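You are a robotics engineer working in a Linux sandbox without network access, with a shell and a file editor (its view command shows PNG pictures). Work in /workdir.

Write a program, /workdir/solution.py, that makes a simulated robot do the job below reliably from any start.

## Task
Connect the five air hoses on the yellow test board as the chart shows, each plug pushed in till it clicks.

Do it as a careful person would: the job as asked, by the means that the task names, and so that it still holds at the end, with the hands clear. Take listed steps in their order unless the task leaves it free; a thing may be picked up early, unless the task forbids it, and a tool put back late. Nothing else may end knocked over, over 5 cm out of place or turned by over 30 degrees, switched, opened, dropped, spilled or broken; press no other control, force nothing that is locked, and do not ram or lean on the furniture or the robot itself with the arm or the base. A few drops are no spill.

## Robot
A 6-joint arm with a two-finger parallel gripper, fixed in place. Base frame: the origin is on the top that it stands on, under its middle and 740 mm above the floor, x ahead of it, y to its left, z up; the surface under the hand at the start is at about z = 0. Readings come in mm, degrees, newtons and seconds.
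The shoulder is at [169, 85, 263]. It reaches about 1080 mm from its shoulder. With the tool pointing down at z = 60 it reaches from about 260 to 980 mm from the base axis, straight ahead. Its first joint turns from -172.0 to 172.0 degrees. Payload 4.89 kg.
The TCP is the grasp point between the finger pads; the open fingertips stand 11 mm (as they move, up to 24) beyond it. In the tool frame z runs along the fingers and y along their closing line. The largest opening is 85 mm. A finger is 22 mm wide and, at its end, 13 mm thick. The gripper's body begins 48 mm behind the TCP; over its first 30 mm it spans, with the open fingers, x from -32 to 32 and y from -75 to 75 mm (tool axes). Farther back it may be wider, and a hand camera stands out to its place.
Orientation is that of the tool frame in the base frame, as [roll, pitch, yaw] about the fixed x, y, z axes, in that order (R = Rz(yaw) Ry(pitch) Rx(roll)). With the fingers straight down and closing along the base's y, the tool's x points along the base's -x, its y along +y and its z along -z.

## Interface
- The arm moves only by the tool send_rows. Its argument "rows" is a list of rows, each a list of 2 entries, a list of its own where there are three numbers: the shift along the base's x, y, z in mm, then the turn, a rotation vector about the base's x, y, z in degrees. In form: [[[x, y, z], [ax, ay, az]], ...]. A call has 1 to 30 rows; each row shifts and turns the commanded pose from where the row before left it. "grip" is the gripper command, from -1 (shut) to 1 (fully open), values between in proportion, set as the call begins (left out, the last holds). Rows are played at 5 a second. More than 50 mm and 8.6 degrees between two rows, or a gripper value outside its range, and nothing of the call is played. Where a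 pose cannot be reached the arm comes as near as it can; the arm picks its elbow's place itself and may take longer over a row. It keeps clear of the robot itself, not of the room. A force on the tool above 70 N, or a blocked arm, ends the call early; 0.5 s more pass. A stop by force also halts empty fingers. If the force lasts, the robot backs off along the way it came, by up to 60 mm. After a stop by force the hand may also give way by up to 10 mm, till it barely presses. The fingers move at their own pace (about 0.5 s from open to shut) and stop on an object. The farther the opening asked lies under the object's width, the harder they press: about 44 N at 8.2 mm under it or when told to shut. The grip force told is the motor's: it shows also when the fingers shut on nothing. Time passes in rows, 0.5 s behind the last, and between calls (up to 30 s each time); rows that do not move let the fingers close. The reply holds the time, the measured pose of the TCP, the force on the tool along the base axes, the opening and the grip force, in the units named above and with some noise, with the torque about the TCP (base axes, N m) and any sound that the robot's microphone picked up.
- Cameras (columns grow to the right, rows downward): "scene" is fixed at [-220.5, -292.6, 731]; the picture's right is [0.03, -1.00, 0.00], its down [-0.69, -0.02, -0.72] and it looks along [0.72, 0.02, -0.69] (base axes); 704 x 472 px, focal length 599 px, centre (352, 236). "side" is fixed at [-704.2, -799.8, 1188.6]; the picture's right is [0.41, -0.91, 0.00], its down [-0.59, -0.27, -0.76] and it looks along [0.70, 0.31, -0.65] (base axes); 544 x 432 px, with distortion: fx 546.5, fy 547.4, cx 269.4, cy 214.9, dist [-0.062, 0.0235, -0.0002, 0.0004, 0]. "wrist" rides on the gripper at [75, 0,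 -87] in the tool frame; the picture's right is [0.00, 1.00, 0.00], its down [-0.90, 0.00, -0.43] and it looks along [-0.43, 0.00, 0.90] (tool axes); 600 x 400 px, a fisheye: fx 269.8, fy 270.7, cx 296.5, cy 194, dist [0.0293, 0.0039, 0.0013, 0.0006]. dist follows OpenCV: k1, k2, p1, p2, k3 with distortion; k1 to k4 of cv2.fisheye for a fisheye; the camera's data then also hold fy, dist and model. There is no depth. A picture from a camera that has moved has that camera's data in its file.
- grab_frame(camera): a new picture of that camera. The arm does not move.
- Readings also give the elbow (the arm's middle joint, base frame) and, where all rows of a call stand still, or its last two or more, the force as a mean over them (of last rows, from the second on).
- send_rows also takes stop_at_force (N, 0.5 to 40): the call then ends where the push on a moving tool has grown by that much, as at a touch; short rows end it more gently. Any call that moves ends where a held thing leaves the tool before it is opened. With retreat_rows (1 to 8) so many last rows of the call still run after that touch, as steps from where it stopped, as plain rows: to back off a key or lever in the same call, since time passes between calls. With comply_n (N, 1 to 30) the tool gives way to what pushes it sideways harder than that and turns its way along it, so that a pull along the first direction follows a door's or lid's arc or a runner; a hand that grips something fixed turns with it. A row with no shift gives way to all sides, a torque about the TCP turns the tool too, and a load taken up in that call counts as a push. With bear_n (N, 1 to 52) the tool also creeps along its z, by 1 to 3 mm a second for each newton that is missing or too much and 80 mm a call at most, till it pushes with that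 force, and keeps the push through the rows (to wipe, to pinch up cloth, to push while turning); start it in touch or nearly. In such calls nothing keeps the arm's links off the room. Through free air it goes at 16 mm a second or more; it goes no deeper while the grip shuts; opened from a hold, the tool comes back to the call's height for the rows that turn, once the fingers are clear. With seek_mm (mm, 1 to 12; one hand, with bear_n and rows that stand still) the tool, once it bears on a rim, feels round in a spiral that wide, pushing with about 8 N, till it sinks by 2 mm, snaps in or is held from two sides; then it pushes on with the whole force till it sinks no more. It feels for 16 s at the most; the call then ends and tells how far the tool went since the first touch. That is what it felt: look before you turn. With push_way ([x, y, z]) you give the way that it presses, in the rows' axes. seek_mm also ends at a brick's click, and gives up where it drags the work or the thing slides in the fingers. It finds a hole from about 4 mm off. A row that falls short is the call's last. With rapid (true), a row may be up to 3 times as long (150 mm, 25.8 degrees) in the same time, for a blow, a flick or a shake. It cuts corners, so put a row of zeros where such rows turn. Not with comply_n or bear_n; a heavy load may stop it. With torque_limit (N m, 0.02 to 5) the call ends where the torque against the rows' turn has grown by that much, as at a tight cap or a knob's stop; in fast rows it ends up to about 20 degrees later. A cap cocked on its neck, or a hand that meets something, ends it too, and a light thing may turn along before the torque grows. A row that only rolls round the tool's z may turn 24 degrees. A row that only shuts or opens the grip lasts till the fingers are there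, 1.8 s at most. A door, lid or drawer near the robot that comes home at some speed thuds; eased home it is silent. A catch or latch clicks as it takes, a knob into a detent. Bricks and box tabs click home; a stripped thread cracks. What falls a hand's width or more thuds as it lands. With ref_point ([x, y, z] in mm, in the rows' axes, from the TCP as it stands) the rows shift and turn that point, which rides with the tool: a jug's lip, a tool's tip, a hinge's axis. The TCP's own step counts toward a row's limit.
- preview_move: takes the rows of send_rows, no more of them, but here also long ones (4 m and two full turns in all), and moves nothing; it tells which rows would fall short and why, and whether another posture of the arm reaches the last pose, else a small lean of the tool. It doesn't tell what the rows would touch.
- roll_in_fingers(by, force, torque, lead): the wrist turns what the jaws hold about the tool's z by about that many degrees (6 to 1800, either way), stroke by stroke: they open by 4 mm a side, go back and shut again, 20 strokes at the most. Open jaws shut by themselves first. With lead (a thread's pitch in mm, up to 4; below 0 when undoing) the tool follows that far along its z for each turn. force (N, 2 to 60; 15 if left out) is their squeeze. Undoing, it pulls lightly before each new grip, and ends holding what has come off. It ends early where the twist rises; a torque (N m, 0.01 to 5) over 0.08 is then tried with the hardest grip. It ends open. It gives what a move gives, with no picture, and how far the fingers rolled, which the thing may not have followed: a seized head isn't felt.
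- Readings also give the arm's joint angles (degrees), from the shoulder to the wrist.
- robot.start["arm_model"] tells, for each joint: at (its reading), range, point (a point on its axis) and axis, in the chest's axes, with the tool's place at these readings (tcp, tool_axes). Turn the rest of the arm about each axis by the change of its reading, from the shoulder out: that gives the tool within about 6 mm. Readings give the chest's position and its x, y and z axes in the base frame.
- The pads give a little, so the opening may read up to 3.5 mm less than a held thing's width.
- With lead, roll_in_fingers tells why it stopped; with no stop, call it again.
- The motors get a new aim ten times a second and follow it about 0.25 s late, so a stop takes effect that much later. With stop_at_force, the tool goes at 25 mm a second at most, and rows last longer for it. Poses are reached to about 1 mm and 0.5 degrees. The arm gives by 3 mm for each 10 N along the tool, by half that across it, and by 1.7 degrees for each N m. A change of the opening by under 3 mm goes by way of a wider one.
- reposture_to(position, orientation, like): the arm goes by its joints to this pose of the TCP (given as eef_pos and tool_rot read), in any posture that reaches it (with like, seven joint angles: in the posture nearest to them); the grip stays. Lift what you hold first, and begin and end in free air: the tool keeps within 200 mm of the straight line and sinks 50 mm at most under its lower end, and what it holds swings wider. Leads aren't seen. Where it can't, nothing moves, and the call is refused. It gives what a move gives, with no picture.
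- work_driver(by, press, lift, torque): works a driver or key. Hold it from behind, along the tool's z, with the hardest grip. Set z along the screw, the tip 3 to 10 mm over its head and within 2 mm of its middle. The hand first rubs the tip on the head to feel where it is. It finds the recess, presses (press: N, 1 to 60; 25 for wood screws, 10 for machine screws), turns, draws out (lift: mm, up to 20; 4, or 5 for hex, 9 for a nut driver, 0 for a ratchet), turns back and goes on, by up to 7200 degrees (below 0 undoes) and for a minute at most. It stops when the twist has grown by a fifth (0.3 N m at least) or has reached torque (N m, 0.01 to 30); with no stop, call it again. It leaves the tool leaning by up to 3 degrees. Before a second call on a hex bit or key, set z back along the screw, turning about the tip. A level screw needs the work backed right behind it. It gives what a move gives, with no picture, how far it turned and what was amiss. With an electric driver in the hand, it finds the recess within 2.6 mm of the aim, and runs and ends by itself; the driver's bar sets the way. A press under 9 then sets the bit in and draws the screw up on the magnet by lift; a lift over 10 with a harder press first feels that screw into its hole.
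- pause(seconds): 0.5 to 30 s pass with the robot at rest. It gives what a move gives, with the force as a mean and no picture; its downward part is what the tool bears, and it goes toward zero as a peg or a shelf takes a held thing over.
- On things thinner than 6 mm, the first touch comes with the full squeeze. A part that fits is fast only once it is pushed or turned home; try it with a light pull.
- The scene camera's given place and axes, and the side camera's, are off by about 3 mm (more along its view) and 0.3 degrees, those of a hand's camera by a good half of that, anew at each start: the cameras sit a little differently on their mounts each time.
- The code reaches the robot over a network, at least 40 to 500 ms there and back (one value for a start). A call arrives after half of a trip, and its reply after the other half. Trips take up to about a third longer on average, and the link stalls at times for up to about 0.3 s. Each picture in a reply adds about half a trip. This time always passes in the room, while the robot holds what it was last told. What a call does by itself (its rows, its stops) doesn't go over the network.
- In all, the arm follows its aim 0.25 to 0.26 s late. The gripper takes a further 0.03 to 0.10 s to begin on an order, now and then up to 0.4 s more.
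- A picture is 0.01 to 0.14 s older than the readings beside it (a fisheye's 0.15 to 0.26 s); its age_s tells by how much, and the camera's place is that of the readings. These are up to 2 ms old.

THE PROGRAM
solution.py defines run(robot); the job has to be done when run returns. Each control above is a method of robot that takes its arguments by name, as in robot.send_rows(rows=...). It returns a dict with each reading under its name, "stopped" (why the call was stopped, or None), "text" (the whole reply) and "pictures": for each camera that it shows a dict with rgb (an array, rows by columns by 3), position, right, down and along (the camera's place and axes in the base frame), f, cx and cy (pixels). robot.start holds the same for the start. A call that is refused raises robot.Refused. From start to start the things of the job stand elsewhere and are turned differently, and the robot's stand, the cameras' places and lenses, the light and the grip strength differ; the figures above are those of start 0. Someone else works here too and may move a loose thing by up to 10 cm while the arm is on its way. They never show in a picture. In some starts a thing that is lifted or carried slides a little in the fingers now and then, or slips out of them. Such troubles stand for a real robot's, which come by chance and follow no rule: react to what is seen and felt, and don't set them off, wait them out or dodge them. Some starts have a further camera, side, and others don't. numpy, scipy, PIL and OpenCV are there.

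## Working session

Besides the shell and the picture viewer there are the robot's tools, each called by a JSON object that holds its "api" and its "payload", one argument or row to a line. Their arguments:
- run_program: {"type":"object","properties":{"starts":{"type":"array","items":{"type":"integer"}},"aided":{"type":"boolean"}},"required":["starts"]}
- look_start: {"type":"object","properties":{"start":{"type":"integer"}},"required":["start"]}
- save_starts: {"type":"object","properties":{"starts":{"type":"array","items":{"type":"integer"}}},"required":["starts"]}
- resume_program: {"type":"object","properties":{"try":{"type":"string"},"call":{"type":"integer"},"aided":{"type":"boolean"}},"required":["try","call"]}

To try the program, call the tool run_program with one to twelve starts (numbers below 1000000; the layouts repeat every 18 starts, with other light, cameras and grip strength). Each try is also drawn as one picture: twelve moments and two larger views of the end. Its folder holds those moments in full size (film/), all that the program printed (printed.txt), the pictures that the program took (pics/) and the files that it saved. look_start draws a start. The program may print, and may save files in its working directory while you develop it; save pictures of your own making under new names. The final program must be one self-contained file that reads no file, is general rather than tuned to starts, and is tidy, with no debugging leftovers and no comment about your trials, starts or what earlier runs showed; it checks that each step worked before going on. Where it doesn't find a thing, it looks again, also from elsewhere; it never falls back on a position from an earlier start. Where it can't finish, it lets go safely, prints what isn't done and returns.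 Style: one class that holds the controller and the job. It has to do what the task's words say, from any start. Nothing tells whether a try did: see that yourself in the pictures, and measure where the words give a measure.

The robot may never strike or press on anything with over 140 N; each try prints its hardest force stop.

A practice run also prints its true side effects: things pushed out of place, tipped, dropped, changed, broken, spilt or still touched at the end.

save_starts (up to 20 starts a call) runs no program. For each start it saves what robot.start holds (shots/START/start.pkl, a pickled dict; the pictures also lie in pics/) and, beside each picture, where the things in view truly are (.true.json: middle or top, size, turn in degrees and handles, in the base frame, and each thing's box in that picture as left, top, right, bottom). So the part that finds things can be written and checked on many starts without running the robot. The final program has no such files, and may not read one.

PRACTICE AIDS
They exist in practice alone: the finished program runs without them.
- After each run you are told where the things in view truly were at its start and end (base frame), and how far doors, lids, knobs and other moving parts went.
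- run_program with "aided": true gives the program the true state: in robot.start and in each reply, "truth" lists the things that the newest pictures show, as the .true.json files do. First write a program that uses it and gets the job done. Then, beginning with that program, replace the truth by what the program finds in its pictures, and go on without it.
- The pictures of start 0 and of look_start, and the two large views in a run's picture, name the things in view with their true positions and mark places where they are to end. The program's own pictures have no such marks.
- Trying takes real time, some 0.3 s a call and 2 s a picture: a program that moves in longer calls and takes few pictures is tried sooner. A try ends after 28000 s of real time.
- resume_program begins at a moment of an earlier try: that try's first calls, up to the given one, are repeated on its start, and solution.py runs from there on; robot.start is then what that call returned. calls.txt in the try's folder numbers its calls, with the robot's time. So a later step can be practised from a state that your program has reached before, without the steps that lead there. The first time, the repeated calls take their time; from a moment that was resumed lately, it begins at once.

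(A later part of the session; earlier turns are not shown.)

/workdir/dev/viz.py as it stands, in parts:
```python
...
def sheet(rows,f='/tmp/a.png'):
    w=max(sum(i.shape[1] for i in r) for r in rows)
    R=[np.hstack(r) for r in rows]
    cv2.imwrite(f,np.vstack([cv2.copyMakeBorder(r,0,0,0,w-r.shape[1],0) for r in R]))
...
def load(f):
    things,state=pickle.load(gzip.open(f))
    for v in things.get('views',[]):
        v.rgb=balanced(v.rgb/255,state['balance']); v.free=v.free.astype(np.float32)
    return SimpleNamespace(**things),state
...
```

{"api": "run_program", "payload": {
  "starts": [90,91,99,108,109,117,92,94,95,101,106,103],
  "aided": true
}}

```text
start 90: the program ran to its end; ended at 848 s after 318 calls; force stops 0; side effects: none; picture: runs/029_start90/film.png
truly, at the start (base frame, mm): green air hose middle [437.0, -216.0, 5.0]; green hose plug middle [255.0, -161.0, 16.0], turned 158.0 degrees; green hose plug middle [625.0, -246.0, 7.0], turned 173.0 degrees; orange air hose middle [540.0, -345.0, 4.0]; orange hose plug middle [349.0, -357.0, 7.0], turned 179.0 degrees; orange hose plug middle [730.0, -332.0, 7.0], turned -179.0 degrees; yellow air hose middle [383.0, -312.0, 4.0]; yellow hose plug middle [192.0, -320.0, 7.0], turned 177.0 degrees; yellow hose plug middle [574.0, -309.0, 7.0], turned 176.0 degrees; red air hose middle [507.0, -226.0, 7.0]; red hose plug middle [331.0, -295.0, 7.0], turned 30.0 degrees; red hose plug middle [694.0, -194.0, 7.0], turned -178.0 degrees; blue air hose middle [467.0, -329.0, 4.0]; blue hose plug middle [276.0, -327.0, 7.0], turned -176.0 degrees; blue hose plug middle [658.0, -326.0, 7.0], turned 171.0 degrees; air plan chart middle [544.0, 121.0, 133.0], turned -11.0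 degrees
truly, at the end (base frame, mm): green air hose middle [297.0, -81.0, 147.0]; green hose plug middle [399.0, -129.0, 61.0], turned 46.0 degrees; green hose plug middle [195.0, -70.0, 67.0], turned -98.0 degrees; orange air hose middle [349.0, -93.0, 154.0]; orange hose plug middle [440.0, -129.0, 61.0], turned 72.0 degrees; orange hose plug middle [245.0, -70.0, 67.0], turned -133.0 degrees; yellow air hose middle [399.0, -95.0, 154.0]; yellow hose plug middle [480.0, -129.0, 61.0], turned -151.0 degrees; yellow hose plug middle [330.0, -60.0, 57.0], turned -102.0 degrees; red air hose middle [585.0, -96.0, 161.0]; red hose plug middle [520.0, -128.0, 61.0], turned -173.0 degrees; red hose plug middle [650.0, -71.0, 67.0], turned -75.0 degrees; blue air hose middle [654.0, -97.0, 154.0]; blue hose plug middle [560.0, -129.0, 61.0], turned 80.0 degrees; blue hose plug middle [755.0, -71.0, 68.0], turned -60.0 degrees; air plan chart middle [544.0, 121.0, 133.0], turned -11.0 degrees
[818] MISHAP0 rock SWING B 6 8.69 [] None
[822] MISHAP0 rock SWING B 2 11.38 ['snap'] None
[847] SEATED 10 True setbacks 0

start 91: the program ran to its end; ended at 854 s after 336 calls; force stops 0; side effects: none; picture: runs/029_start91/film.png
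truly, at the start (base frame, mm): green air hose middle [436.0, -244.0, 4.0]; green hose plug middle [245.0, -237.0, 7.0], turned -179.0 degrees; green hose plug middle [627.0, -252.0, 7.0], turned 175.0 degrees; orange air hose middle [557.0, -361.0, 4.0]; orange hose plug middle [366.0, -364.0, 7.0], turned 175.0 degrees; orange hose plug middle [748.0, -355.0, 7.0], turned -178.0 degrees; yellow air hose middle [471.0, -287.0, 4.0]; yellow hose plug middle [280.0, -289.0, 7.0], turned 174.0 degrees; yellow hose plug middle [662.0, -285.0, 7.0], turned 176.0 degrees; red air hose middle [505.0, -222.0, 4.0]; red hose plug middle [317.0, -187.0, 7.0], turned 170.0 degrees; red hose plug middle [695.0, -232.0, 7.0], turned 176.0 degrees; blue air hose middle [424.0, -328.0, 4.0]; blue hose plug middle [237.0, -360.0, 7.0], turned -149.0 degrees; blue hose plug middle [615.0, -324.0, 7.0], turned 152.0 degrees; air plan chart middle [431.0, 107.0, 133.0], turned 10.0 degrees
truly, at the end (base frame, mm): green air hose middle [300.0, -89.0, 150.0]; green hose plug middle [400.0, -129.0, 61.0], turned 53.0 degrees; green hose plug middle [195.0, -70.0, 67.0], turned -113.0 degrees; orange air hose middle [350.0, -97.0, 154.0]; orange hose plug middle [440.0, -129.0, 61.0], turned 74.0 degrees; orange hose plug middle [245.0, -70.0, 67.0], turned 163.0 degrees; yellow air hose middle [399.0, -96.0, 154.0]; yellow hose plug middle [480.0, -129.0, 61.0], turned -150.0 degrees; yellow hose plug middle [330.0, -61.0, 57.0], turned -101.0 degrees; red air hose middle [584.0, -99.0, 162.0]; red hose plug middle [650.0, -70.0, 67.0], turned 105.0 degrees; red hose plug middle [520.0, -129.0, 61.0], turned 7.0 degrees; blue air hose middle [655.0, -95.0, 153.0]; blue hose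 plug middle [755.0, -70.0, 67.0], turned 25.0 degrees; blue hose plug middle [560.0, -129.0, 61.0], turned -101.0 degrees; air plan chart middle [459.0, 104.0, 133.0], turned 10.0 degrees
[422] MISHAP0 free end not at once 2
[508] MISHAP0 rock SWING B 4 11.77 ['snap'] None
[758] MISHAP0 sweep blue 370.96 321.0 -0.57 3.0 34.0 280.0 0.0
[854] SEATED 10 True setbacks 0

start 99: the program ran to its end; ended at 1202 s after 426 calls; force stops 0; side effects: none; picture: runs/029_start99/film.png
truly, at the start (base frame, mm): green air hose middle [466.0, -221.0, 6.0]; green hose plug middle [284.0, -162.0, 16.0], turned 157.0 degrees; green hose plug middle [652.0, -260.0, 7.0], turned 171.0 degrees; orange air hose middle [382.0, -349.0, 7.0]; orange hose plug middle [196.0, -305.0, 7.0], turned -16.0 degrees; orange hose plug middle [570.0, -377.0, 7.0], turned -131.0 degrees; yellow air hose middle [421.0, -318.0, 4.0]; yellow hose plug middle [239.0, -373.0, 7.0], turned -159.0 degrees; yellow hose plug middle [609.0, -289.0, 7.0], turned -160.0 degrees; red air hose middle [583.0, -393.0, -31.0]; red hose plug middle [557.0, -483.0, -177.0], turned -133.0 degrees; red hose plug middle [633.0, -237.0, 11.0], turned -38.0 degrees; blue air hose middle [395.0, -191.0, 4.0]; blue hose plug middle [204.0, -188.0, 7.0], turned -169.0 degrees; blue hose plug middle [586.0, -196.0, 7.0], turned 166.0 degrees
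truly, at the end (base frame, mm): green air hose middle [295.0, -78.0, 144.0]; green hose plug middle [195.0, -70.0, 67.0], turned 96.0 degrees; green hose plug middle [399.0, -129.0, 62.0], turned -139.0 degrees; orange air hose middle [349.0, -94.0, 154.0]; orange hose plug middle [440.0, -129.0, 62.0], turned 72.0 degrees; orange hose plug middle [245.0, -70.0, 67.0], turned -150.0 degrees; yellow air hose middle [410.0, -94.0, 155.0]; yellow hose plug middle [480.0, -128.0, 61.0], turned 33.0 degrees; yellow hose plug middle [330.0, -61.0, 57.0], turned -108.0 degrees; red air hose middle [587.0, -100.0, 161.0]; red hose plug middle [650.0, -70.0, 67.0], turned -50.0 degrees; red hose plug middle [520.0, -129.0, 61.0], turned 35.0 degrees; blue air hose middle [672.0, -108.0, 150.0]; blue hose plug middle [755.0, -70.0, 67.0], turned 59.0 degrees; blue hose plug middle [561.0, -129.0, 61.0], turned -156.0 degrees; air plan chart middle [535.0, 145.0, 133.0], turned 8.0 degrees
[689] MISHAP0 rock valve 2 14 11.62 ['snap'] None
[881] MISHAP0 sweep blue 370.56 321.0 6.55 5.0 34.0 300.0 -20.0
[924] MISHAP0 sweep blue 377.66 321.0 4.59 5.0 48.0 60.0 20.0
[954] MISHAP0 sweep blue 360.98 321.0 -2.34 5.0 48.0 40.0 0.0
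[974] MISHAP0 free end not at once 0
[1009] MISHAP0 replug blue
[1096] MISHAP0 sweep blue 349.01 309.0 -11.5 1.0 48.0 60.0 20.0
[1201] SEATED 10 True setbacks 0

start 108: the program ran to its end; ended at 839 s after 330 calls; force stops 0; side effects: none; picture: runs/029_start108/film.png
truly, at the start (base frame, mm): green air hose middle [437.0, -216.0, 5.0]; green hose plug middle [255.0, -161.0, 16.0], turned 158.0 degrees; green hose plug middle [625.0, -246.0, 7.0], turned 173.0 degrees; orange air hose middle [540.0, -345.0, 4.0]; orange hose plug middle [349.0, -357.0, 7.0], turned 179.0 degrees; orange hose plug middle [730.0, -332.0, 7.0], turned -179.0 degrees; yellow air hose middle [383.0, -312.0, 4.0]; yellow hose plug middle [192.0, -320.0, 7.0], turned 177.0 degrees; yellow hose plug middle [574.0, -309.0, 7.0], turned 176.0 degrees; red air hose middle [507.0, -226.0, 7.0]; red hose plug middle [331.0, -295.0, 7.0], turned 30.0 degrees; red hose plug middle [694.0, -194.0, 7.0], turned -178.0 degrees; blue air hose middle [467.0, -329.0, 4.0]; blue hose plug middle [276.0, -327.0, 7.0], turned -176.0 degrees; blue hose plug middle [658.0, -326.0, 7.0], turned 171.0 degrees
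truly, at the end (base frame, mm): green air hose middle [296.0, -78.0, 145.0]; green hose plug middle [399.0, -129.0, 61.0], turned 48.0 degrees; green hose plug middle [195.0, -70.0, 67.0], turned -91.0 degrees; orange air hose middle [348.0, -98.0, 154.0]; orange hose plug middle [440.0, -129.0, 61.0], turned 72.0 degrees; orange hose plug middle [245.0, -70.0, 67.0], turned 165.0 degrees; yellow air hose middle [399.0, -94.0, 154.0]; yellow hose plug middle [480.0, -129.0, 61.0], turned -150.0 degrees; yellow hose plug middle [330.0, -60.0, 57.0], turned -101.0 degrees; red air hose middle [585.0, -95.0, 161.0]; red hose plug middle [520.0, -128.0, 61.0], turned -173.0 degrees; red hose plug middle [650.0, -70.0, 67.0], turned -72.0 degrees; blue air hose middle [654.0, -96.0, 154.0]; blue hose plug middle [560.0, -129.0, 61.0], turned 80.0 degrees; blue hose plug middle [755.0, -70.0, 67.0], turned -58.0 degrees; air plan chart middle [544.0, 121.0, 133.0], turned -11.0 degrees
[476] MISHAP0 rock LIFT DOWN 14 12.97 ['snap'] None
[745] MISHAP0 sweep orange 348.11 315.0 -4.81 1.0 34.0 280.0 -20.0
[839] SEATED 10 True setbacks 0

start 109: the program ran to its end; ended at 935 s after 347 calls; force stops 0; side effects: none; picture: runs/029_start109/film.png
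truly, at the start (base frame, mm): green air hose middle [436.0, -244.0, 4.0]; green hose plug middle [245.0, -237.0, 7.0], turned -179.0 degrees; green hose plug middle [627.0, -252.0, 7.0], turned 175.0 degrees; orange air hose middle [557.0, -362.0, 4.0]; orange hose plug middle [366.0, -364.0, 7.0], turned 175.0 degrees; orange hose plug middle [748.0, -356.0, 7.0], turned -178.0 degrees; yellow air hose middle [471.0, -287.0, 4.0]; yellow hose plug middle [280.0, -289.0, 7.0], turned 174.0 degrees; yellow hose plug middle [662.0, -285.0, 7.0], turned 176.0 degrees; red air hose middle [505.0, -222.0, 4.0]; red hose plug middle [317.0, -187.0, 7.0], turned 170.0 degrees; red hose plug middle [695.0, -232.0, 7.0], turned 176.0 degrees; blue air hose middle [424.0, -328.0, 4.0]; blue hose plug middle [237.0, -360.0, 7.0], turned -149.0 degrees; blue hose plug middle [615.0, -324.0, 7.0], turned 152.0 degrees; air plan chart middle [431.0, 107.0, 133.0], turned 10.0 degrees
truly, at the end (base frame, mm): green air hose middle [301.0, -89.0, 150.0]; green hose plug middle [400.0, -129.0, 62.0], turned 49.0 degrees; green hose plug middle [195.0, -70.0, 67.0], turned -135.0 degrees; orange air hose middle [347.0, -96.0, 154.0]; orange hose plug middle [245.0, -70.0, 67.0], turned -17.0 degrees; orange hose plug middle [440.0, -129.0, 61.0], turned -108.0 degrees; yellow air hose middle [399.0, -96.0, 154.0]; yellow hose plug middle [480.0, -129.0, 61.0], turned -150.0 degrees; yellow hose plug middle [330.0, -61.0, 57.0], turned -101.0 degrees; red air hose middle [584.0, -99.0, 162.0]; red hose plug middle [650.0, -71.0, 67.0], turned 108.0 degrees; red hose plug middle [520.0, -129.0, 61.0], turned 9.0 degrees; blue air hose middle [654.0, -95.0, 154.0]; blue hose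 plug middle [755.0, -71.0, 68.0], turned 122.0 degrees; blue hose plug middle [560.0, -129.0, 61.0], turned -101.0 degrees; air plan chart middle [464.0, 104.0, 133.0], turned 9.0 degrees
Setback: the green plug sits badly in the fingers
[314] MISHAP RuntimeError('the green plug sits badly in the fingers')
[580] MISHAP0 rock SWING B 7 12.54 ['snap'] None
[907] MISHAP0 rock LIFT DOWN 14 10.77 ['snap'] None
[934] SEATED 10 True setbacks 1

start 117: the program ran to its end; ended at 962 s after 377 calls; force stops 0; side effects: none; picture: runs/029_start117/film.png
truly, at the start (base frame, mm): green air hose middle [466.0, -221.0, 6.0]; green hose plug middle [284.0, -162.0, 16.0], turned 157.0 degrees; green hose plug middle [652.0, -260.0, 7.0], turned 171.0 degrees; orange air hose middle [382.0, -349.0, 7.0]; orange hose plug middle [196.0, -305.0, 7.0], turned -16.0 degrees; orange hose plug middle [570.0, -377.0, 7.0], turned -131.0 degrees; yellow air hose middle [421.0, -318.0, 4.0]; yellow hose plug middle [239.0, -373.0, 7.0], turned -159.0 degrees; yellow hose plug middle [609.0, -289.0, 7.0], turned -160.0 degrees; red air hose middle [583.0, -393.0, -31.0]; red hose plug middle [557.0, -483.0, -177.0], turned -133.0 degrees; red hose plug middle [633.0, -237.0, 11.0], turned -38.0 degrees; blue air hose middle [395.0, -191.0, 4.0]; blue hose plug middle [204.0, -188.0, 7.0], turned -169.0 degrees; blue hose plug middle [586.0, -196.0, 7.0], turned 166.0 degrees
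truly, at the end (base frame, mm): green air hose middle [290.0, -73.0, 136.0]; green hose plug middle [195.0, -70.0, 67.0], turned 106.0 degrees; green hose plug middle [399.0, -129.0, 61.0], turned -134.0 degrees; orange air hose middle [349.0, -96.0, 154.0]; orange hose plug middle [440.0, -129.0, 61.0], turned 69.0 degrees; orange hose plug middle [245.0, -70.0, 67.0], turned -140.0 degrees; yellow air hose middle [411.0, -96.0, 154.0]; yellow hose plug middle [480.0, -128.0, 61.0], turned 35.0 degrees; yellow hose plug middle [330.0, -61.0, 57.0], turned -114.0 degrees; red air hose middle [580.0, -102.0, 160.0]; red hose plug middle [650.0, -70.0, 67.0], turned -75.0 degrees; red hose plug middle [520.0, -129.0, 61.0], turned 178.0 degrees; blue air hose middle [670.0, -107.0, 151.0]; blue hose plug middle [755.0, -70.0, 67.0], turned 59.0 degrees; blue hose plug middle [560.0, -129.0, 61.0], turned -154.0 degrees; air plan chart middle [535.0, 145.0, 133.0], turned 8.0 degrees
[741] MISHAP0 sweep blue 371.01 321.0 6.8 5.0 34.0 300.0 -20.0
[766] MISHAP0 free end not at once 0
[791] MISHAP0 replug blue
[868] MISHAP0 sweep blue 351.65 309.0 -9.17 1.0 48.0 60.0 20.0
[962] SEATED 10 True setbacks 0

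start 92: the program ran to its end; ended at 988 s after 367 calls; force stops 0; side effects: none; picture: runs/029_start92/film.png
truly, at the start (base frame, mm): green air hose middle [-15.0, 377.0, 38.0]; green hose plug middle [156.0, 406.0, 14.0], turned 36.0 degrees; green hose plug middle [-158.0, 267.0, 10.0], turned 3.0 degrees; orange air hose middle [162.0, 506.0, 5.0]; orange hose plug middle [183.0, 316.0, 7.0], turned -88.0 degrees; orange hose plug middle [127.0, 693.0, 8.0], turned 73.0 degrees; yellow air hose middle [136.0, 375.0, 6.0]; yellow hose plug middle [86.0, 191.0, 7.0], turned -88.0 degrees; yellow hose plug middle [207.0, 552.0, 8.0], turned 63.0 degrees; red air hose middle [129.0, 450.0, 8.0]; red hose plug middle [234.0, 295.0, 8.0], turned 133.0 degrees; red hose plug middle [84.0, 630.0, 7.0], turned -92.0 degrees; blue air hose middle [109.0, 569.0, 7.0]; blue hose plug middle [82.0, 382.0, 14.0], turned -180.0 degrees; blue hose plug middle [173.0, 748.0, 7.0], turned -113.0 degrees
truly, at the end (base frame, mm): green air hose middle [-10.0, 294.0, 151.0]; green hose plug middle [29.0, 399.0, 61.0], turned -24.0 degrees; green hose plug middle [-30.0, 195.0, 67.0], turned 143.0 degrees; orange air hose middle [1.0, 350.0, 154.0]; orange hose plug middle [29.0, 440.0, 62.0], turned 161.0 degrees; orange hose plug middle [-30.0, 245.0, 67.0], turned -55.0 degrees; yellow air hose middle [5.0, 411.0, 152.0]; yellow hose plug middle [-39.0, 330.0, 57.0], turned 179.0 degrees; yellow hose plug middle [28.0, 480.0, 61.0], turned -118.0 degrees; red air hose middle [4.0, 582.0, 161.0]; red hose plug middle [28.0, 520.0, 61.0], turned -57.0 degrees; red hose plug middle [-29.0, 650.0, 67.0], turned 17.0 degrees; blue air hose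 middle [0.0, 655.0, 154.0]; blue hose plug middle [-29.0, 755.0, 67.0], turned -155.0 degrees; blue hose plug middle [29.0, 560.0, 61.0], turned -16.0 degrees; air plan chart middle [-222.0, 431.0, 133.0], turned 74.0 degrees
[196] MISHAP0 free end not at once 2
Setback: the yellow plug sits badly in the fingers
[413] MISHAP RuntimeError('the yellow plug sits badly in the fingers')
[987] SEATED 10 True setbacks 1

start 94: the program ran to its end; ended at 838 s after 347 calls; force stops 0; side effects: none; picture: runs/029_start94/film.png
truly, at the start (base frame, mm): green air hose middle [693.0, -5.0, 8.0]; green hose plug middle [507.0, 41.0, 7.0], turned 72.0 degrees; green hose plug middle [879.0, -46.0, 7.0], turned -101.0 degrees; orange air hose middle [840.0, -86.0, 4.0]; orange hose plug middle [655.0, -135.0, 7.0], turned -173.0 degrees; orange hose plug middle [1026.0, -44.0, 7.0], turned -174.0 degrees; yellow air hose middle [682.0, 14.0, 5.0]; yellow hose plug middle [493.0, -6.0, 7.0], turned 128.0 degrees; yellow hose plug middle [872.0, 18.0, 18.0], turned -131.0 degrees; red air hose middle [895.0, 135.0, 34.0]; red hose plug middle [998.0, 259.0, 12.0], turned -171.0 degrees; red hose plug middle [899.0, -34.0, 7.0], turned -72.0 degrees; blue air hose middle [694.0, -83.0, 6.0]; blue hose plug middle [506.0, -59.0, 7.0], turned -168.0 degrees; blue hose plug middle [873.0, -144.0, 8.0], turned -29.0 degrees
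truly, at the end (base frame, mm): green air hose middle [551.0, 155.0, 153.0]; green hose plug middle [650.0, 121.0, 61.0], turned 128.0 degrees; green hose plug middle [445.0, 180.0, 67.0], turned -176.0 degrees; orange air hose middle [596.0, 150.0, 154.0]; orange hose plug middle [495.0, 179.0, 67.0], turned -19.0 degrees; orange hose plug middle [690.0, 121.0, 61.0], turned -105.0 degrees; yellow air hose middle [661.0, 151.0, 153.0]; yellow hose plug middle [580.0, 190.0, 57.0], turned 78.0 degrees; yellow hose plug middle [730.0, 121.0, 61.0], turned -172.0 degrees; red air hose middle [834.0, 154.0, 161.0]; red hose plug middle [900.0, 179.0, 67.0], turned 106.0 degrees; red hose plug middle [770.0, 121.0, 61.0], turned 155.0 degrees; blue air hose middle [918.0, 170.0, 141.0]; blue hose plug middle [811.0, 121.0, 61.0], turned 117.0 degrees; blue hose plug middle [1005.0, 179.0, 67.0], turned -104.0 degrees; air plan chart middle [812.0, 381.0, 133.0], turned -5.0 degrees
[175] MISHAP0 not seen red
[752] MISHAP0 not seen orange
[838] SEATED 10 True setbacks 0

start 95: the program ran to its end; ended at 913 s after 344 calls; force stops 0; side effects: none; picture: runs/029_start95/film.png
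truly, at the start (base frame, mm): green air hose middle [143.0, 505.0, 4.0]; green hose plug middle [135.0, 314.0, 7.0], turned -98.0 degrees; green hose plug middle [144.0, 696.0, 7.0], turned -93.0 degrees; orange air hose middle [226.0, 552.0, 4.0]; orange hose plug middle [248.0, 362.0, 7.0], turned -94.0 degrees; orange hose plug middle [186.0, 738.0, 7.0], turned -72.0 degrees; yellow air hose middle [167.0, 402.0, 4.0]; yellow hose plug middle [147.0, 212.0, 7.0], turned -110.0 degrees; yellow hose plug middle [171.0, 592.0, 7.0], turned -120.0 degrees; red air hose middle [86.0, 567.0, 4.0]; red hose plug middle [84.0, 376.0, 7.0], turned -83.0 degrees; red hose plug middle [87.0, 758.0, 7.0], turned -109.0 degrees; blue air hose middle [205.0, 462.0, 4.0]; blue hose plug middle [226.0, 273.0, 7.0], turned -77.0 degrees; blue hose plug middle [169.0, 649.0, 7.0], turned -68.0 degrees; air plan chart middle [-222.0, 447.0, 133.0], turned 102.0 degrees
truly, at the end (base frame, mm): green air hose middle [-25.0, 293.0, 141.0]; green hose plug middle [-30.0, 195.0, 67.0], turned 169.0 degrees; green hose plug middle [29.0, 399.0, 61.0], turned -27.0 degrees; orange air hose middle [-5.0, 347.0, 154.0]; orange hose plug middle [-30.0, 245.0, 67.0], turned 91.0 degrees; orange hose plug middle [29.0, 440.0, 61.0], turned -18.0 degrees; yellow air hose middle [-7.0, 399.0, 154.0]; yellow hose plug middle [29.0, 480.0, 61.0], turned -56.0 degrees; yellow hose plug middle [-40.0, 330.0, 57.0], turned 0.0 degrees; red air hose middle [-8.0, 582.0, 161.0]; red hose plug middle [-30.0, 651.0, 67.0], turned 155.0 degrees; red hose plug middle [29.0, 520.0, 62.0], turned -12.0 degrees; blue air hose middle [-5.0, 653.0, 154.0]; blue hose plug middle [-29.0, 755.0, 68.0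], turned -154.0 degrees; blue hose plug middle [29.0, 560.0, 61.0], turned -11.0 degrees; air plan chart middle [-222.0, 447.0, 133.0], turned 102.0 degrees
Setback: the orange plug sits badly in the fingers
[491] MISHAP RuntimeError('the orange plug sits badly in the fingers')
[668] MISHAP0 rock valve 4 11 11.39 [] None
[671] MISHAP0 rock valve 4 9 13.16 ['snap'] None
[913] SEATED 10 True setbacks 1

start 101: the program ran to its end; ended at 1151 s after 433 calls; force stops 0; side effects: none; picture: runs/029_start101/film.png
truly, at the start (base frame, mm): green air hose middle [728.0, -37.0, 4.0]; green hose plug middle [537.0, -35.0, 7.0], turned 179.0 degrees; green hose plug middle [919.0, -39.0, 7.0], turned 173.0 degrees; orange air hose middle [785.0, -174.0, 4.0]; orange hose plug middle [594.0, -174.0, 7.0], turned 173.0 degrees; orange hose plug middle [976.0, -172.0, 7.0], turned 176.0 degrees; yellow air hose middle [860.0, -70.0, 4.0]; yellow hose plug middle [671.0, -93.0, 7.0], turned -180.0 degrees; yellow hose plug middle [1050.0, -46.0, 7.0], turned -177.0 degrees; red air hose middle [834.0, 8.0, 4.0]; red hose plug middle [643.0, 6.0, 7.0], turned -166.0 degrees; red hose plug middle [1025.0, 10.0, 7.0], turned 162.0 degrees; blue air hose middle [772.0, -137.0, 4.0]; blue hose plug middle [581.0, -135.0, 7.0], turned -167.0 degrees; blue hose plug middle [963.0, -137.0, 7.0], turned 158.0 degrees
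truly, at the end (base frame, mm): green air hose middle [597.0, 116.0, 128.0]; green hose plug middle [700.0, 71.0, 61.0], turned 42.0 degrees; green hose plug middle [494.0, 130.0, 67.0], turned -123.0 degrees; orange air hose middle [645.0, 100.0, 154.0]; orange hose plug middle [740.0, 70.0, 61.0], turned 91.0 degrees; orange hose plug middle [545.0, 130.0, 67.0], turned 179.0 degrees; yellow air hose middle [708.0, 96.0, 153.0]; yellow hose plug middle [780.0, 72.0, 62.0], turned -29.0 degrees; yellow hose plug middle [630.0, 140.0, 57.0], turned -102.0 degrees; red air hose middle [899.0, 133.0, 143.0]; red hose plug middle [950.0, 129.0, 67.0], turned 142.0 degrees; red hose plug middle [821.0, 72.0, 61.0], turned -75.0 degrees; blue air hose middle [966.0, 120.0, 144.0]; blue hose plug middle [860.0, 71.0, 61.0], turned 112.0 degrees; blue hose plug middle [1055.0, 130.0, 67.0], turned -87.0 degrees; air plan chart middle [839.0, 322.0, 133.0], turned 0.0 degrees
[763] MISHAP0 free end not at once 2
Setback: the orange hose can't be swept to a better spot
[785] MISHAP RuntimeError("the orange hose can't be swept to a better spot")
Setback: the orange hose can't be swept to a better spot
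[806] MISHAP RuntimeError("the orange hose can't be swept to a better spot")
Setback: the orange hose can't be swept to a better spot
[825] MISHAP RuntimeError("the orange hose can't be swept to a better spot")
[838] MISHAP0 replug orange
[921] MISHAP0 sweep orange 348.81 321.0 0.55 1.0 34.0 260.0 -20.0
Setback: the orange hose can't be swept to a better spot
[964] MISHAP RuntimeError("the orange hose can't be swept to a better spot")
Setback: the orange hose can't be swept to a better spot
[985] MISHAP RuntimeError("the orange hose can't be swept to a better spot")
[995] MISHAP0 free end not at once 2
[1010] MISHAP0 replug orange
[1151] SEATED 10 True setbacks 5

start 106: the program ran to its end; ended at 917 s after 374 calls; force stops 0; side effects: none; picture: runs/029_start106/film.png
truly, at the start (base frame, mm): green air hose middle [819.0, -71.0, 10.0]; green hose plug middle [629.0, -53.0, 8.0], turned -3.0 degrees; green hose plug middle [1009.0, -95.0, 8.0], turned -7.0 degrees; orange air hose middle [849.0, -131.0, 8.0]; orange hose plug middle [670.0, -198.0, 7.0], turned 106.0 degrees; orange hose plug middle [1021.0, -48.0, 7.0], turned -59.0 degrees; yellow air hose middle [691.0, -50.0, 5.0]; yellow hose plug middle [509.0, 5.0, 7.0], turned 177.0 degrees; yellow hose plug middle [870.0, -115.0, 17.0], turned 111.0 degrees; red air hose middle [720.0, -14.0, 6.0]; red hose plug middle [530.0, -33.0, 8.0], turned 6.0 degrees; red hose plug middle [911.0, 6.0, 7.0], turned -179.0 degrees; blue air hose middle [829.0, -120.0, 4.0]; blue hose plug middle [639.0, -99.0, 7.0], turned -171.0 degrees; blue hose plug middle [1018.0, -146.0, 7.0], turned 151.0 degrees
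truly, at the end (base frame, mm): green air hose middle [604.0, 106.0, 148.0]; green hose plug middle [495.0, 130.0, 67.0], turned 92.0 degrees; green hose plug middle [700.0, 71.0, 62.0], turned -143.0 degrees; orange air hose middle [646.0, 101.0, 153.0]; orange hose plug middle [545.0, 130.0, 67.0], turned 79.0 degrees; orange hose plug middle [740.0, 71.0, 61.0], turned 164.0 degrees; yellow air hose middle [712.0, 94.0, 152.0]; yellow hose plug middle [630.0, 139.0, 57.0], turned 79.0 degrees; yellow hose plug middle [780.0, 71.0, 62.0], turned 163.0 degrees; red air hose middle [884.0, 100.0, 162.0]; red hose plug middle [819.0, 71.0, 62.0], turned -19.0 degrees; red hose plug middle [950.0, 129.0, 68.0], turned -88.0 degrees; blue air hose middle [958.0, 106.0, 154.0]; blue hose plug middle [861.0, 71.0, 61.0], turned 114.0 degrees; blue hose plug middle [1055.0, 129.0, 67.0], turned -29.0 degrees; air plan chart middle [811.0, 331.0, 133.0], turned 2.0 degrees
[109] MISHAP0 rock valve 4 9 11.35 ['snap'] None
Setback: the red hose can't be swept to a better spot
[136] MISHAP RuntimeError("the red hose can't be swept to a better spot")
[194] MISHAP0 rock LIFT UP 14 9.7 [] None
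[198] MISHAP0 rock LIFT UP 14 10.77 [] None
[200] MISHAP0 no click LIFT UP
[231] MISHAP0 rock LIFT UP 14 13.12 ['snap'] None
[336] MISHAP0 free end not at once 3
[489] MISHAP0 rock valve 1 14 11.49 ['snap'] None
[676] MISHAP0 sweep orange 348.35 321.0 -6.83 1.0 34.0 80.0 20.0
[917] SEATED 10 True setbacks 1

start 103: the program ran to its end; ended at 1030 s after 390 calls; force stops 0; side effects: none; picture: runs/029_start103/film.png
truly, at the start (base frame, mm): green air hose middle [104.0, 453.0, 4.0]; green hose plug middle [135.0, 265.0, 7.0], turned -76.0 degrees; green hose plug middle [84.0, 643.0, 7.0], turned -82.0 degrees; orange air hose middle [265.0, 533.0, 4.0]; orange hose plug middle [277.0, 342.0, 7.0], turned -93.0 degrees; orange hose plug middle [252.0, 723.0, 7.0], turned -90.0 degrees; yellow air hose middle [168.0, 352.0, 4.0]; yellow hose plug middle [148.0, 162.0, 7.0], turned -103.0 degrees; yellow hose plug middle [186.0, 542.0, 7.0], turned -100.0 degrees; red air hose middle [142.0, 558.0, 4.0]; red hose plug middle [137.0, 367.0, 7.0], turned -82.0 degrees; red hose plug middle [140.0, 748.0, 7.0], turned -95.0 degrees; blue air hose middle [224.0, 477.0, 4.0]; blue hose plug middle [241.0, 287.0, 7.0], turned -72.0 degrees; blue hose plug middle [207.0, 667.0, 7.0], turned -107.0 degrees
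truly, at the end (base frame, mm): green air hose middle [-9.0, 302.0, 151.0]; green hose plug middle [29.0, 400.0, 61.0], turned 158.0 degrees; green hose plug middle [-30.0, 195.0, 67.0], turned -35.0 degrees; orange air hose middle [-2.0, 348.0, 154.0]; orange hose plug middle [-30.0, 245.0, 67.0], turned 87.0 degrees; orange hose plug middle [29.0, 440.0, 61.0], turned -16.0 degrees; yellow air hose middle [-3.0, 400.0, 155.0]; yellow hose plug middle [-39.0, 330.0, 57.0], turned -176.0 degrees; yellow hose plug middle [29.0, 480.0, 62.0], turned 125.0 degrees; red air hose middle [0.0, 583.0, 162.0]; red hose plug middle [-29.0, 650.0, 68.0], turned -162.0 degrees; red hose plug middle [28.0, 520.0, 61.0], turned 108.0 degrees; blue air hose middle [-4.0, 654.0, 154.0]; blue hose plug middle [-29.0, 755.0, 68.0], turned -163.0 degrees; blue hose plug middle [29.0, 560.0, 61.0], turned -12.0 degrees; air plan chart middle [-173.0, 418.0, 133.0], turned 91.0 degrees
[635] MISHAP0 rock LIFT UP 14 6.02 [] None
[639] MISHAP0 rock LIFT UP 14 6.88 [] None
[641] MISHAP0 no click LIFT UP
[670] MISHAP0 rock LIFT UP 14 8.0 [] None
[674] MISHAP0 rock LIFT UP 14 8.26 [] None
[676] MISHAP0 no click LIFT UP
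[706] MISHAP0 rock LIFT UP 14 5.16 [] None
[710] MISHAP0 rock LIFT UP 14 5.33 [] None
[712] MISHAP0 no click LIFT UP
[743] MISHAP0 rock LIFT UP 14 7.08 [] None
[747] MISHAP0 rock LIFT UP 14 7.01 [] None
[749] MISHAP0 no click LIFT UP
Setback: the plug did not click into LIFT UP
[752] MISHAP RuntimeError('the plug did not click into LIFT UP')
[836] MISHAP0 rock LIFT UP 14 11.6 ['snap'] None
[1002] MISHAP0 rock LIFT DOWN 14 11.7 ['snap'] None
[1030] SEATED 10 True setbacks 1
```

```bash
cd /workdir/runs; for a in 99:790:1200 117:650:900 91:670:830 101:690:1130; do IFS=: read s t0 t1 <<< "$a"; echo "== $s"; grep -E "landing|landed|dear|sweep|replug|grasp |plug \[|free end|not seen" 029_start$s/log.txt | awk -F'[][]' -v a=$t0 -v b=$t1 '$2>a && $2<b' | sed -E 's/ \[0\.[0-9]+, 0[^]]*\].*true off/ off/' | grep -v "90.0, 0.0\]" | cut -c1-150; done
```

```text
== 99
[805]  plug [-273.8, -61.2, 7.6] [180.0, -4.0, -2.0] off [-0.9, -0.7, -0.8, 0.4, -3.6]
[805] grasp 47.66 {}
[812] landing 62.51 valve 5 325.0 30.0
[872] landed [10.47, 74.28, 18.0] 370.56 279.19
[881]  plug [351.8, 52.3, 14.1] [-2.0, 37.0, 15.0] off [-1.0, 1.5, 0.8, 1.6, 1.0]
[881] dear 29.39 27.28 {}
[881] MISHAP0 sweep blue 370.56 321.0 6.55 5.0 34.0 300.0 -20.0
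[908] landed [78.55, 257.33, 18.0] 377.66 298.56
[924]  plug [362.4, 95.4, 14.2] [22.0, 34.0, -23.0] off [0.2, 0.5, 0.3, -0.3, 2.3]
[924] dear inf 39.28 {}
[924] MISHAP0 sweep blue 377.66 321.0 4.59 5.0 48.0 60.0 20.0
[946] landed [91.77, 171.85, 18.0] 360.98 297.76
[954]  plug [376.7, 9.3, 13.5] [-1.0, 35.0, -21.0] off [-0.7, 0.5, 0.5, 0.7, 2.7]
[954] dear 59.32 51.28 {}
[954] MISHAP0 sweep blue 360.98 321.0 -2.34 5.0 48.0 40.0 0.0
[974] MISHAP0 free end not at once 0
[1009] MISHAP0 replug blue
[1023] landing 78.38 valve 5 235.0 -22.0
[1023] landing 80.03 valve 5 225.0 -18.0
[1023] landing 84.1 valve 5 215.0 -13.52
[1023] landing 87.34 LIFT DOWN 295.0 44.5
[1080] landed [29.07, 38.96, 18.0] 349.01 282.46
[1096]  plug [550.6, 7.1, 13.2] [336.0, 37.0, 3.0] off [-1.5, 0.6, 1.7, -0.9, 6.1]
[1096] dear inf 28.11 {}
[1096] MISHAP0 sweep blue 349.01 309.0 -11.5 1.0 48.0 60.0 20.0
[1123] landed [59.32, 28.8, 18.0] 321.92 287.22
[1134]  plug [500.4, -115.2, 13.0] [309.0, 36.0, -5.0] off [-0.8, 1.1, 1.1, 1.1, 3.1]
[1134] grasp 2.88 {}
== 117
[667]  plug [-273.5, -77.1, 7.3] [185.0, -0.0, -1.0] off [-1.6, -0.4, -0.3, 0.9, -0.2]
[667] grasp 4.79 {}
[673] landing 62.53 valve 5 235.0 -20.0
[673] landing 63.35 valve 5 225.0 -16.0
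[673] landing 67.45 valve 5 215.0 -12.0
[673] landing 68.92 valve 5 325.0 31.0
[733] landed [9.87, 71.84, 18.0] 371.01 279.37
[741]  plug [351.1, 55.1, 13.9] [-2.0, 39.0, 15.0] off [-1.1, -0.1, 2.5, 1.5, 2.5]
[741] dear 32.98 27.28 {}
[741] MISHAP0 sweep blue 371.01 321.0 6.8 5.0 34.0 300.0 -20.0
[766] MISHAP0 free end not at once 0
[791] MISHAP0 replug blue
[804] landing 80.23 LIFT DOWN 295.0 44.5
[854] landed [31.03, 51.79, 18.0] 351.65 282.25
[868]  plug [552.2, 20.1, 12.9] [337.0, 37.0, 20.0] off [-2.0, 0.3, 1.8, 2.3, 0.2]
[868] dear inf 28.11 {}
[868] MISHAP0 sweep blue 351.65 309.0 -9.17 1.0 48.0 60.0 20.0
[894] landed [33.57, 5.9, 18.0] 315.04 283.11
== 91
[687]  plug [132.5, -198.5, 7.8] [353.0, -2.0, -6.0] off [0.3, -0.8, -1.0, 0.9, -1.7]
[687] grasp 2.04 {}
[693] landing 71.8 valve 5 325.0 31.5
[751] landed [3.77, 68.14, 18.0] 370.96 273.26
[758]  plug [345.3, 52.4, 15.9] [-2.0, 43.0, 11.0] off [-1.3, -1.1, -0.1, 1.5, 0.2]
[758] dear 27.77 27.28 {}
[758] MISHAP0 sweep blue 370.96 321.0 -0.57 3.0 34.0 280.0 0.0
[785] landed [-10.34, -10.83, 18.0] 317.76 264.2
[796]  plug [273.7, -175.8, 15.7] [298.0, 42.0, -8.0] off [-0.6, -0.4, 0.7, -0.1, 2.4]
[796] grasp 0.27 {}
== 101
[692]  plug [193.7, -243.3, 6.9] [-1.0, -1.0, -5.0] off [0.5, 0.5, -0.3, 3.9, -1.1]
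[692] grasp 6.98 {}
[700] landing 63.85 SWING B 315.0 17.16
[763] MISHAP0 free end not at once 2
[774] landed [-2.99, 13.53, 18.07] 334.52 256.25
[785]  plug [-4.0, -51.0, 18.0] [320.0, 52.0, -31.0] off [-0.7, -0.4, 1.8, 0.6, 2.8]
[785] dear inf 32.44 {'yellow': 1}
[798] landed [-8.08, 4.84, 18.0] 334.72 255.63
[806]  plug [-4.0, -51.0, 18.1] [320.0, 52.0, -33.0] off [-0.7, -0.4, 1.7, 0.7, 2.9]
[806] dear inf 68.44 {'yellow': 2}
[817] landed [-8.24, 3.48, 18.0] 334.64 256.06
[825]  plug [-3.9, -50.8, 18.1] [320.0, 53.0, -33.0] off [-0.6, -0.6, 1.8, 0.7, 3.4]
[825] dear inf inf {}
[838] landed [-8.53, 4.06, 18.0] 334.64 255.55
[838] MISHAP0 replug orange
[852] landing 63.18 valve 2 325.0 19.56
[906] landed [15.88, 16.86, 18.0] 348.81 276.58
[921]  plug [229.3, -54.3, 15.1] [342.0, 43.0, -16.0] off [-1.4, 0.8, 0.5, 1.8, 3.0]
[921] dear 77.53 41.25 {}
[921] MISHAP0 sweep orange 348.81 321.0 0.55 1.0 34.0 260.0 -20.0
[945] landed [88.84, 183.92, 18.0] 363.33 295.28
[964]  plug [252.5, 14.1, 22.1] [14.0, 37.0, -5.0] off [-0.8, -0.3, -0.4, -2.9, 5.3]
[964] dear inf 53.25 {}
[974] landed [28.51, -0.92, 18.0] 362.83 293.42
[985]  plug [252.3, 14.3, 21.4] [13.0, 38.0, -4.0] off [-1.1, -0.4, 0.2, -2.1, 5.9]
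[985] dear inf inf {}
[995] MISHAP0 free end not at once 2
[1010] landed [28.67, 2.05, 18.0] 362.95 293.73
[1010] MISHAP0 replug orange
[1026] landing 44.59 SWING B 285.0 29.14
[1080] landed [-5.48, -35.67, 18.0] 308.41 288.23
[1093]  plug [-57.8, -165.5, 13.3] [298.0, 34.0, 21.0] off [-0.6, 0.6, 0.6, 1.4, 2.6]
[1093] grasp 5.43 {}
```

View /workdir/runs/029_start91/film.png

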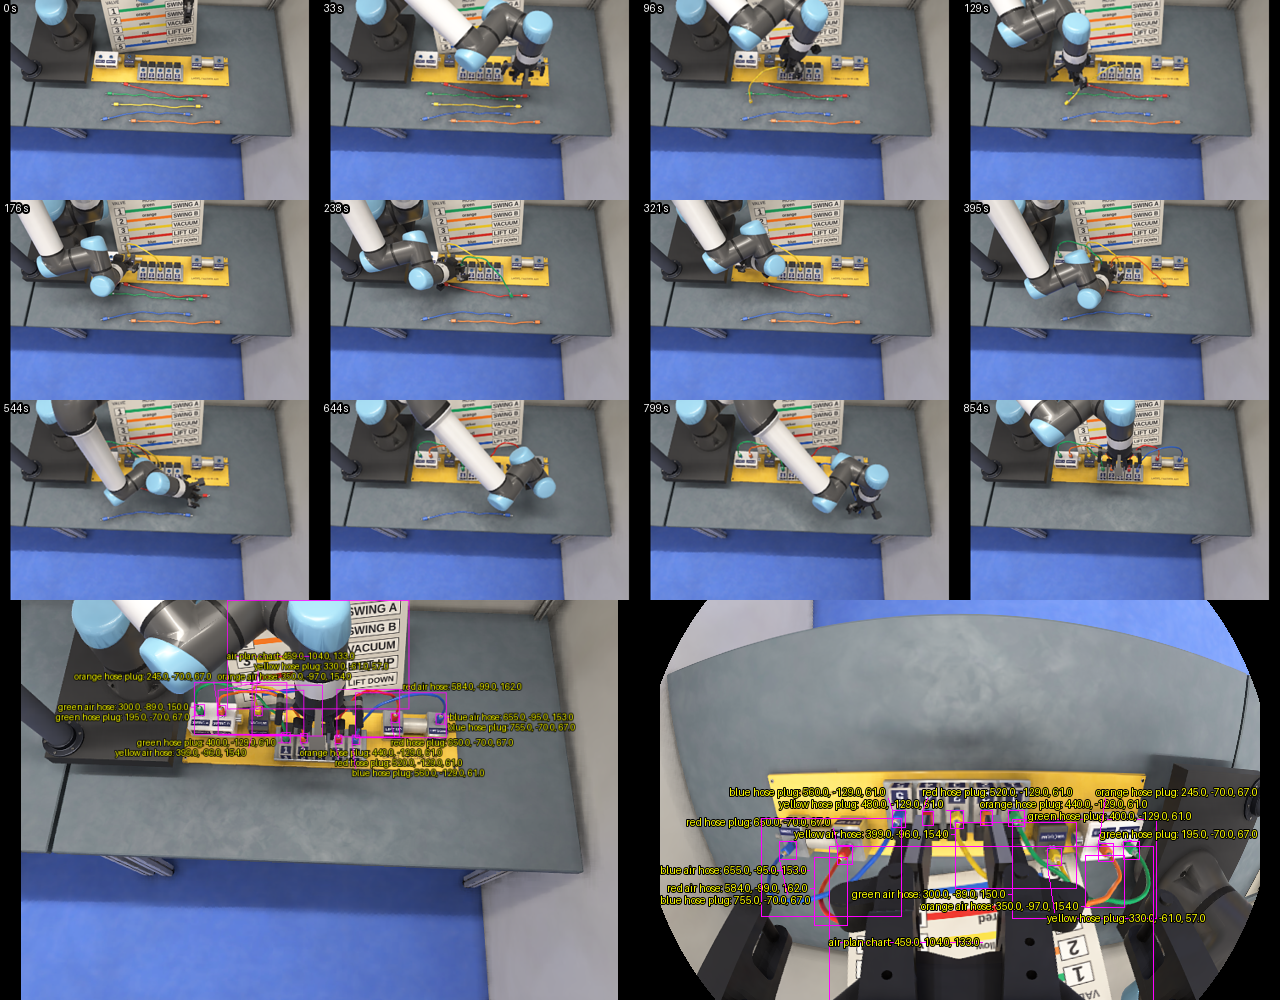

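```bash
cd /workdir/dev; cat > o53.py <<'E'
import sys,glob,gzip,pickle,numpy as np
from types import SimpleNamespace
for run in sorted(sum([glob.glob('../runs/'+a) for a in sys.argv[1:]],[])):
    last=None; lt=0
    for f in sorted(glob.glob(run+'/k*.pkl')):
        if 'hold' in f and len(sys.argv)>9: continue
        _,s=pickle.load(gzip.open(f))
        for t in s.get('truth') or []:
            if 'chart' in t['name']:
                c=np.array(t['centre'])
                if last is None: first=t
                elif np.linalg.norm(c-last)>1.5: print(run[8:],lt,'->',f.split('/')[-1],last,c,t.get('turn'))
                last=c; lt=f.split('/')[-1]
print(first)
E
python3 o53.py 029_start91 029_start109 028_start73 025_start19 "02[3-6]_start37" "02[1-6]_start1" 028_start76
```

```text
025_start19 k0998_take.pkl -> k1012_hold.pkl [441. 145. 133.] [443. 145. 133.] None
025_start19 k1012_hold.pkl -> k1065_inspect.pkl [443. 145. 133.] [448. 148. 133.] None
028_start76 k0132_take.pkl -> k0164_hold.pkl [812. 381. 133.] [808. 372. 133.] None
029_start109 k0880_hold.pkl -> k0930_inspect.pkl [460. 104. 133.] [464. 104. 133.] None
{'name': 'air plan chart', 'centre': [458.0, 104.0, 133.0], 'size': [420.0, 193.0, 265.0], 'yaw': 10.0, 'tilt': 0, 'foot_top_z': [0.0, 265.0]}
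```

```bash
cd /workdir/dev; cat > o54.py <<'E'
import sys,glob,gzip,pickle,json,numpy as np
from types import SimpleNamespace
S={}
for n in range(18):
    for f in glob.glob(f'../shots/{n}/**/*.true.json',recursive=True):
        for t in (lambda d:d if isinstance(d,list) else d.get('things',[]))(json.load(open(f))):
            if 'chart' in t['name']: S[n]=np.array(t['centre'])
print(S)
for run in sorted(sum([glob.glob('../runs/'+a) for a in sys.argv[1:]],[])):
    n=int(run.split('start')[1])%18
    fs=sorted(glob.glob(run+'/k*.pkl')); out=[]
    for order in (fs,fs[::-1]):
      for f in order[:8]:
        _,s=pickle.load(gzip.open(f))
        c=[t for t in s.get('truth') or [] if 'chart' in t['name']]
        if c: out.append((f.split('/')[-1][:5],np.array(c[0]['centre']))); break
    if n in S and any(np.linalg.norm(c-S[n])>1.5 for _,c in out): print(run[8:],n,[(a,(c-S[n])[:2].tolist()) for a,c in out])
E
python3 o54.py "02[0-9]_*"
```

```text
{1: array([431., 107., 133.]), 2: array([-222.,  431.,  133.]), 3: array([-242.,  438.,  133.]), 4: array([812., 381., 133.]), 5: array([-222.,  447.,  133.]), 7: array([-204.,  440.,  133.]), 8: array([-228.,  429.,  133.]), 9: array([535., 145., 133.]), 10: array([900., 286., 133.]), 12: array([827., 330., 133.]), 15: array([-210.,  414.,  133.])}
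020_start1 1 [('k0034', [28.0, -3.0]), ('k1219', [28.0, -3.0])]
024_start22 4 [('k0043', [0.0, 0.0]), ('k1046', [-3.0, -10.0])]
025_start19 1 [('k0131', [10.0, 38.0]), ('k1065', [17.0, 41.0])]
028_start73 1 [('k0032', [28.0, -3.0]), ('k0873', [29.0, -3.0])]
028_start76 4 [('k0036', [0.0, 0.0]), ('k0875', [-4.0, -9.0])]
029_start109 1 [('k0035', [28.0, -4.0]), ('k0930', [33.0, -3.0])]
029_start91 1 [('k0033', [27.0, -3.0]), ('k0849', [28.0, -3.0])]
```

```bash
cd /workdir/runs/029_start91; head -30 calls.txt | tr '\n' ';'; head -3 log.txt; ls pics | head -30 | tr '\n' ' '; cd /workdir/dev; python3 - <<'E'
from viz import *
import json
d='../runs/029_start91/pics/'
fs=[f for f in sorted(glob.glob(d+'*.png'))][:9]
ims=[cv2.resize(cv2.imread(f),(600,400)) for f in fs]
for f,im in zip(fs,ims): cv2.putText(im,f.split('/')[-1],(5,20),0,0.6,(255,0,255),2); print(f.split('/')[-1],np.round(json.load(open(f[:-3]+'json'))['position']))
sheet([ims[i:i+3] for i in (0,3,6)])
E
```

```text
1 1.2 s send_rows;2 4.9 s send_rows;3 4.9 s grab_frame;4 8.6 s send_rows;5 8.7 s grab_frame;6 11.0 s send_rows;7 11.1 s grab_frame;8 13.3 s send_rows;9 13.4 s grab_frame;10 16.4 s send_rows;11 16.4 s grab_frame;12 19.9 s send_rows;13 20.0 s grab_frame;14 26.2 s send_rows;15 26.3 s grab_frame;16 28.4 s send_rows;17 28.5 s grab_frame;18 30.2 s send_rows;19 30.3 s grab_frame;20 32.6 s send_rows;21 32.6 s grab_frame;22 63.2 s send_rows;23 63.3 s grab_frame;24 65.9 s send_rows;25 66.0 s grab_frame;26 69.1 s send_rows;27 69.2 s grab_frame;28 72.0 s send_rows;29 74.2 s send_rows;30 75.8 s send_rows;[5] board 0.7 [478.0, -130.0, 0.0] 0.0
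[20] calibration 27 0.2 [479.84, -128.29, 0.02] -0.01 [-0.36, 1.47, 1.07, 0.29, 0.02, 0.05]
[33] grasps yellow[181, -156, 7]=3 yellow[-198, -160, 7]=2 green[146, -123, 7]=47r green[-233, -108, 7]=2 orange[-112, -235, 7]=2 orange[267, -226, 7]=2 red[214, -103, 7]=3 red[-161, -58, 7]=47 blue[133, -195, 7]=2 blue[-241, -231, 7]=2
000_scene.json 000_scene.png 000_side.json 000_side.png 000_wrist.json 000_wrist.png 003_wrist.json 003_wrist.png 006_wrist.json 006_wrist.png 008_wrist.json 008_wrist.png 010_wrist.json 010_wrist.png 013_wrist.json 013_wrist.png 015_wrist.json 015_wrist.png 018_wrist.json 018_wrist.png 020_wrist.json 020_wrist.png 022_wrist.json 022_wrist.png 025_wrist.json 025_wrist.png 028_wrist.json 028_wrist.png 030_wrist.json 030_wrist.png 000_scene.png [ 493. -593. 1026.]
000_side.png [ -90. -586.  804.]
000_wrist.png [498.  12. 380.]
003_wrist.png [ 492. -100.  441.]
006_wrist.png [ 373. -129.  253.]
008_wrist.png [ 470. -250.  182.]
010_wrist.png [ 596. -130.  251.]
013_wrist.png [ 428. -151.  226.]
015_wrist.png [ 439. -150.  252.]
```

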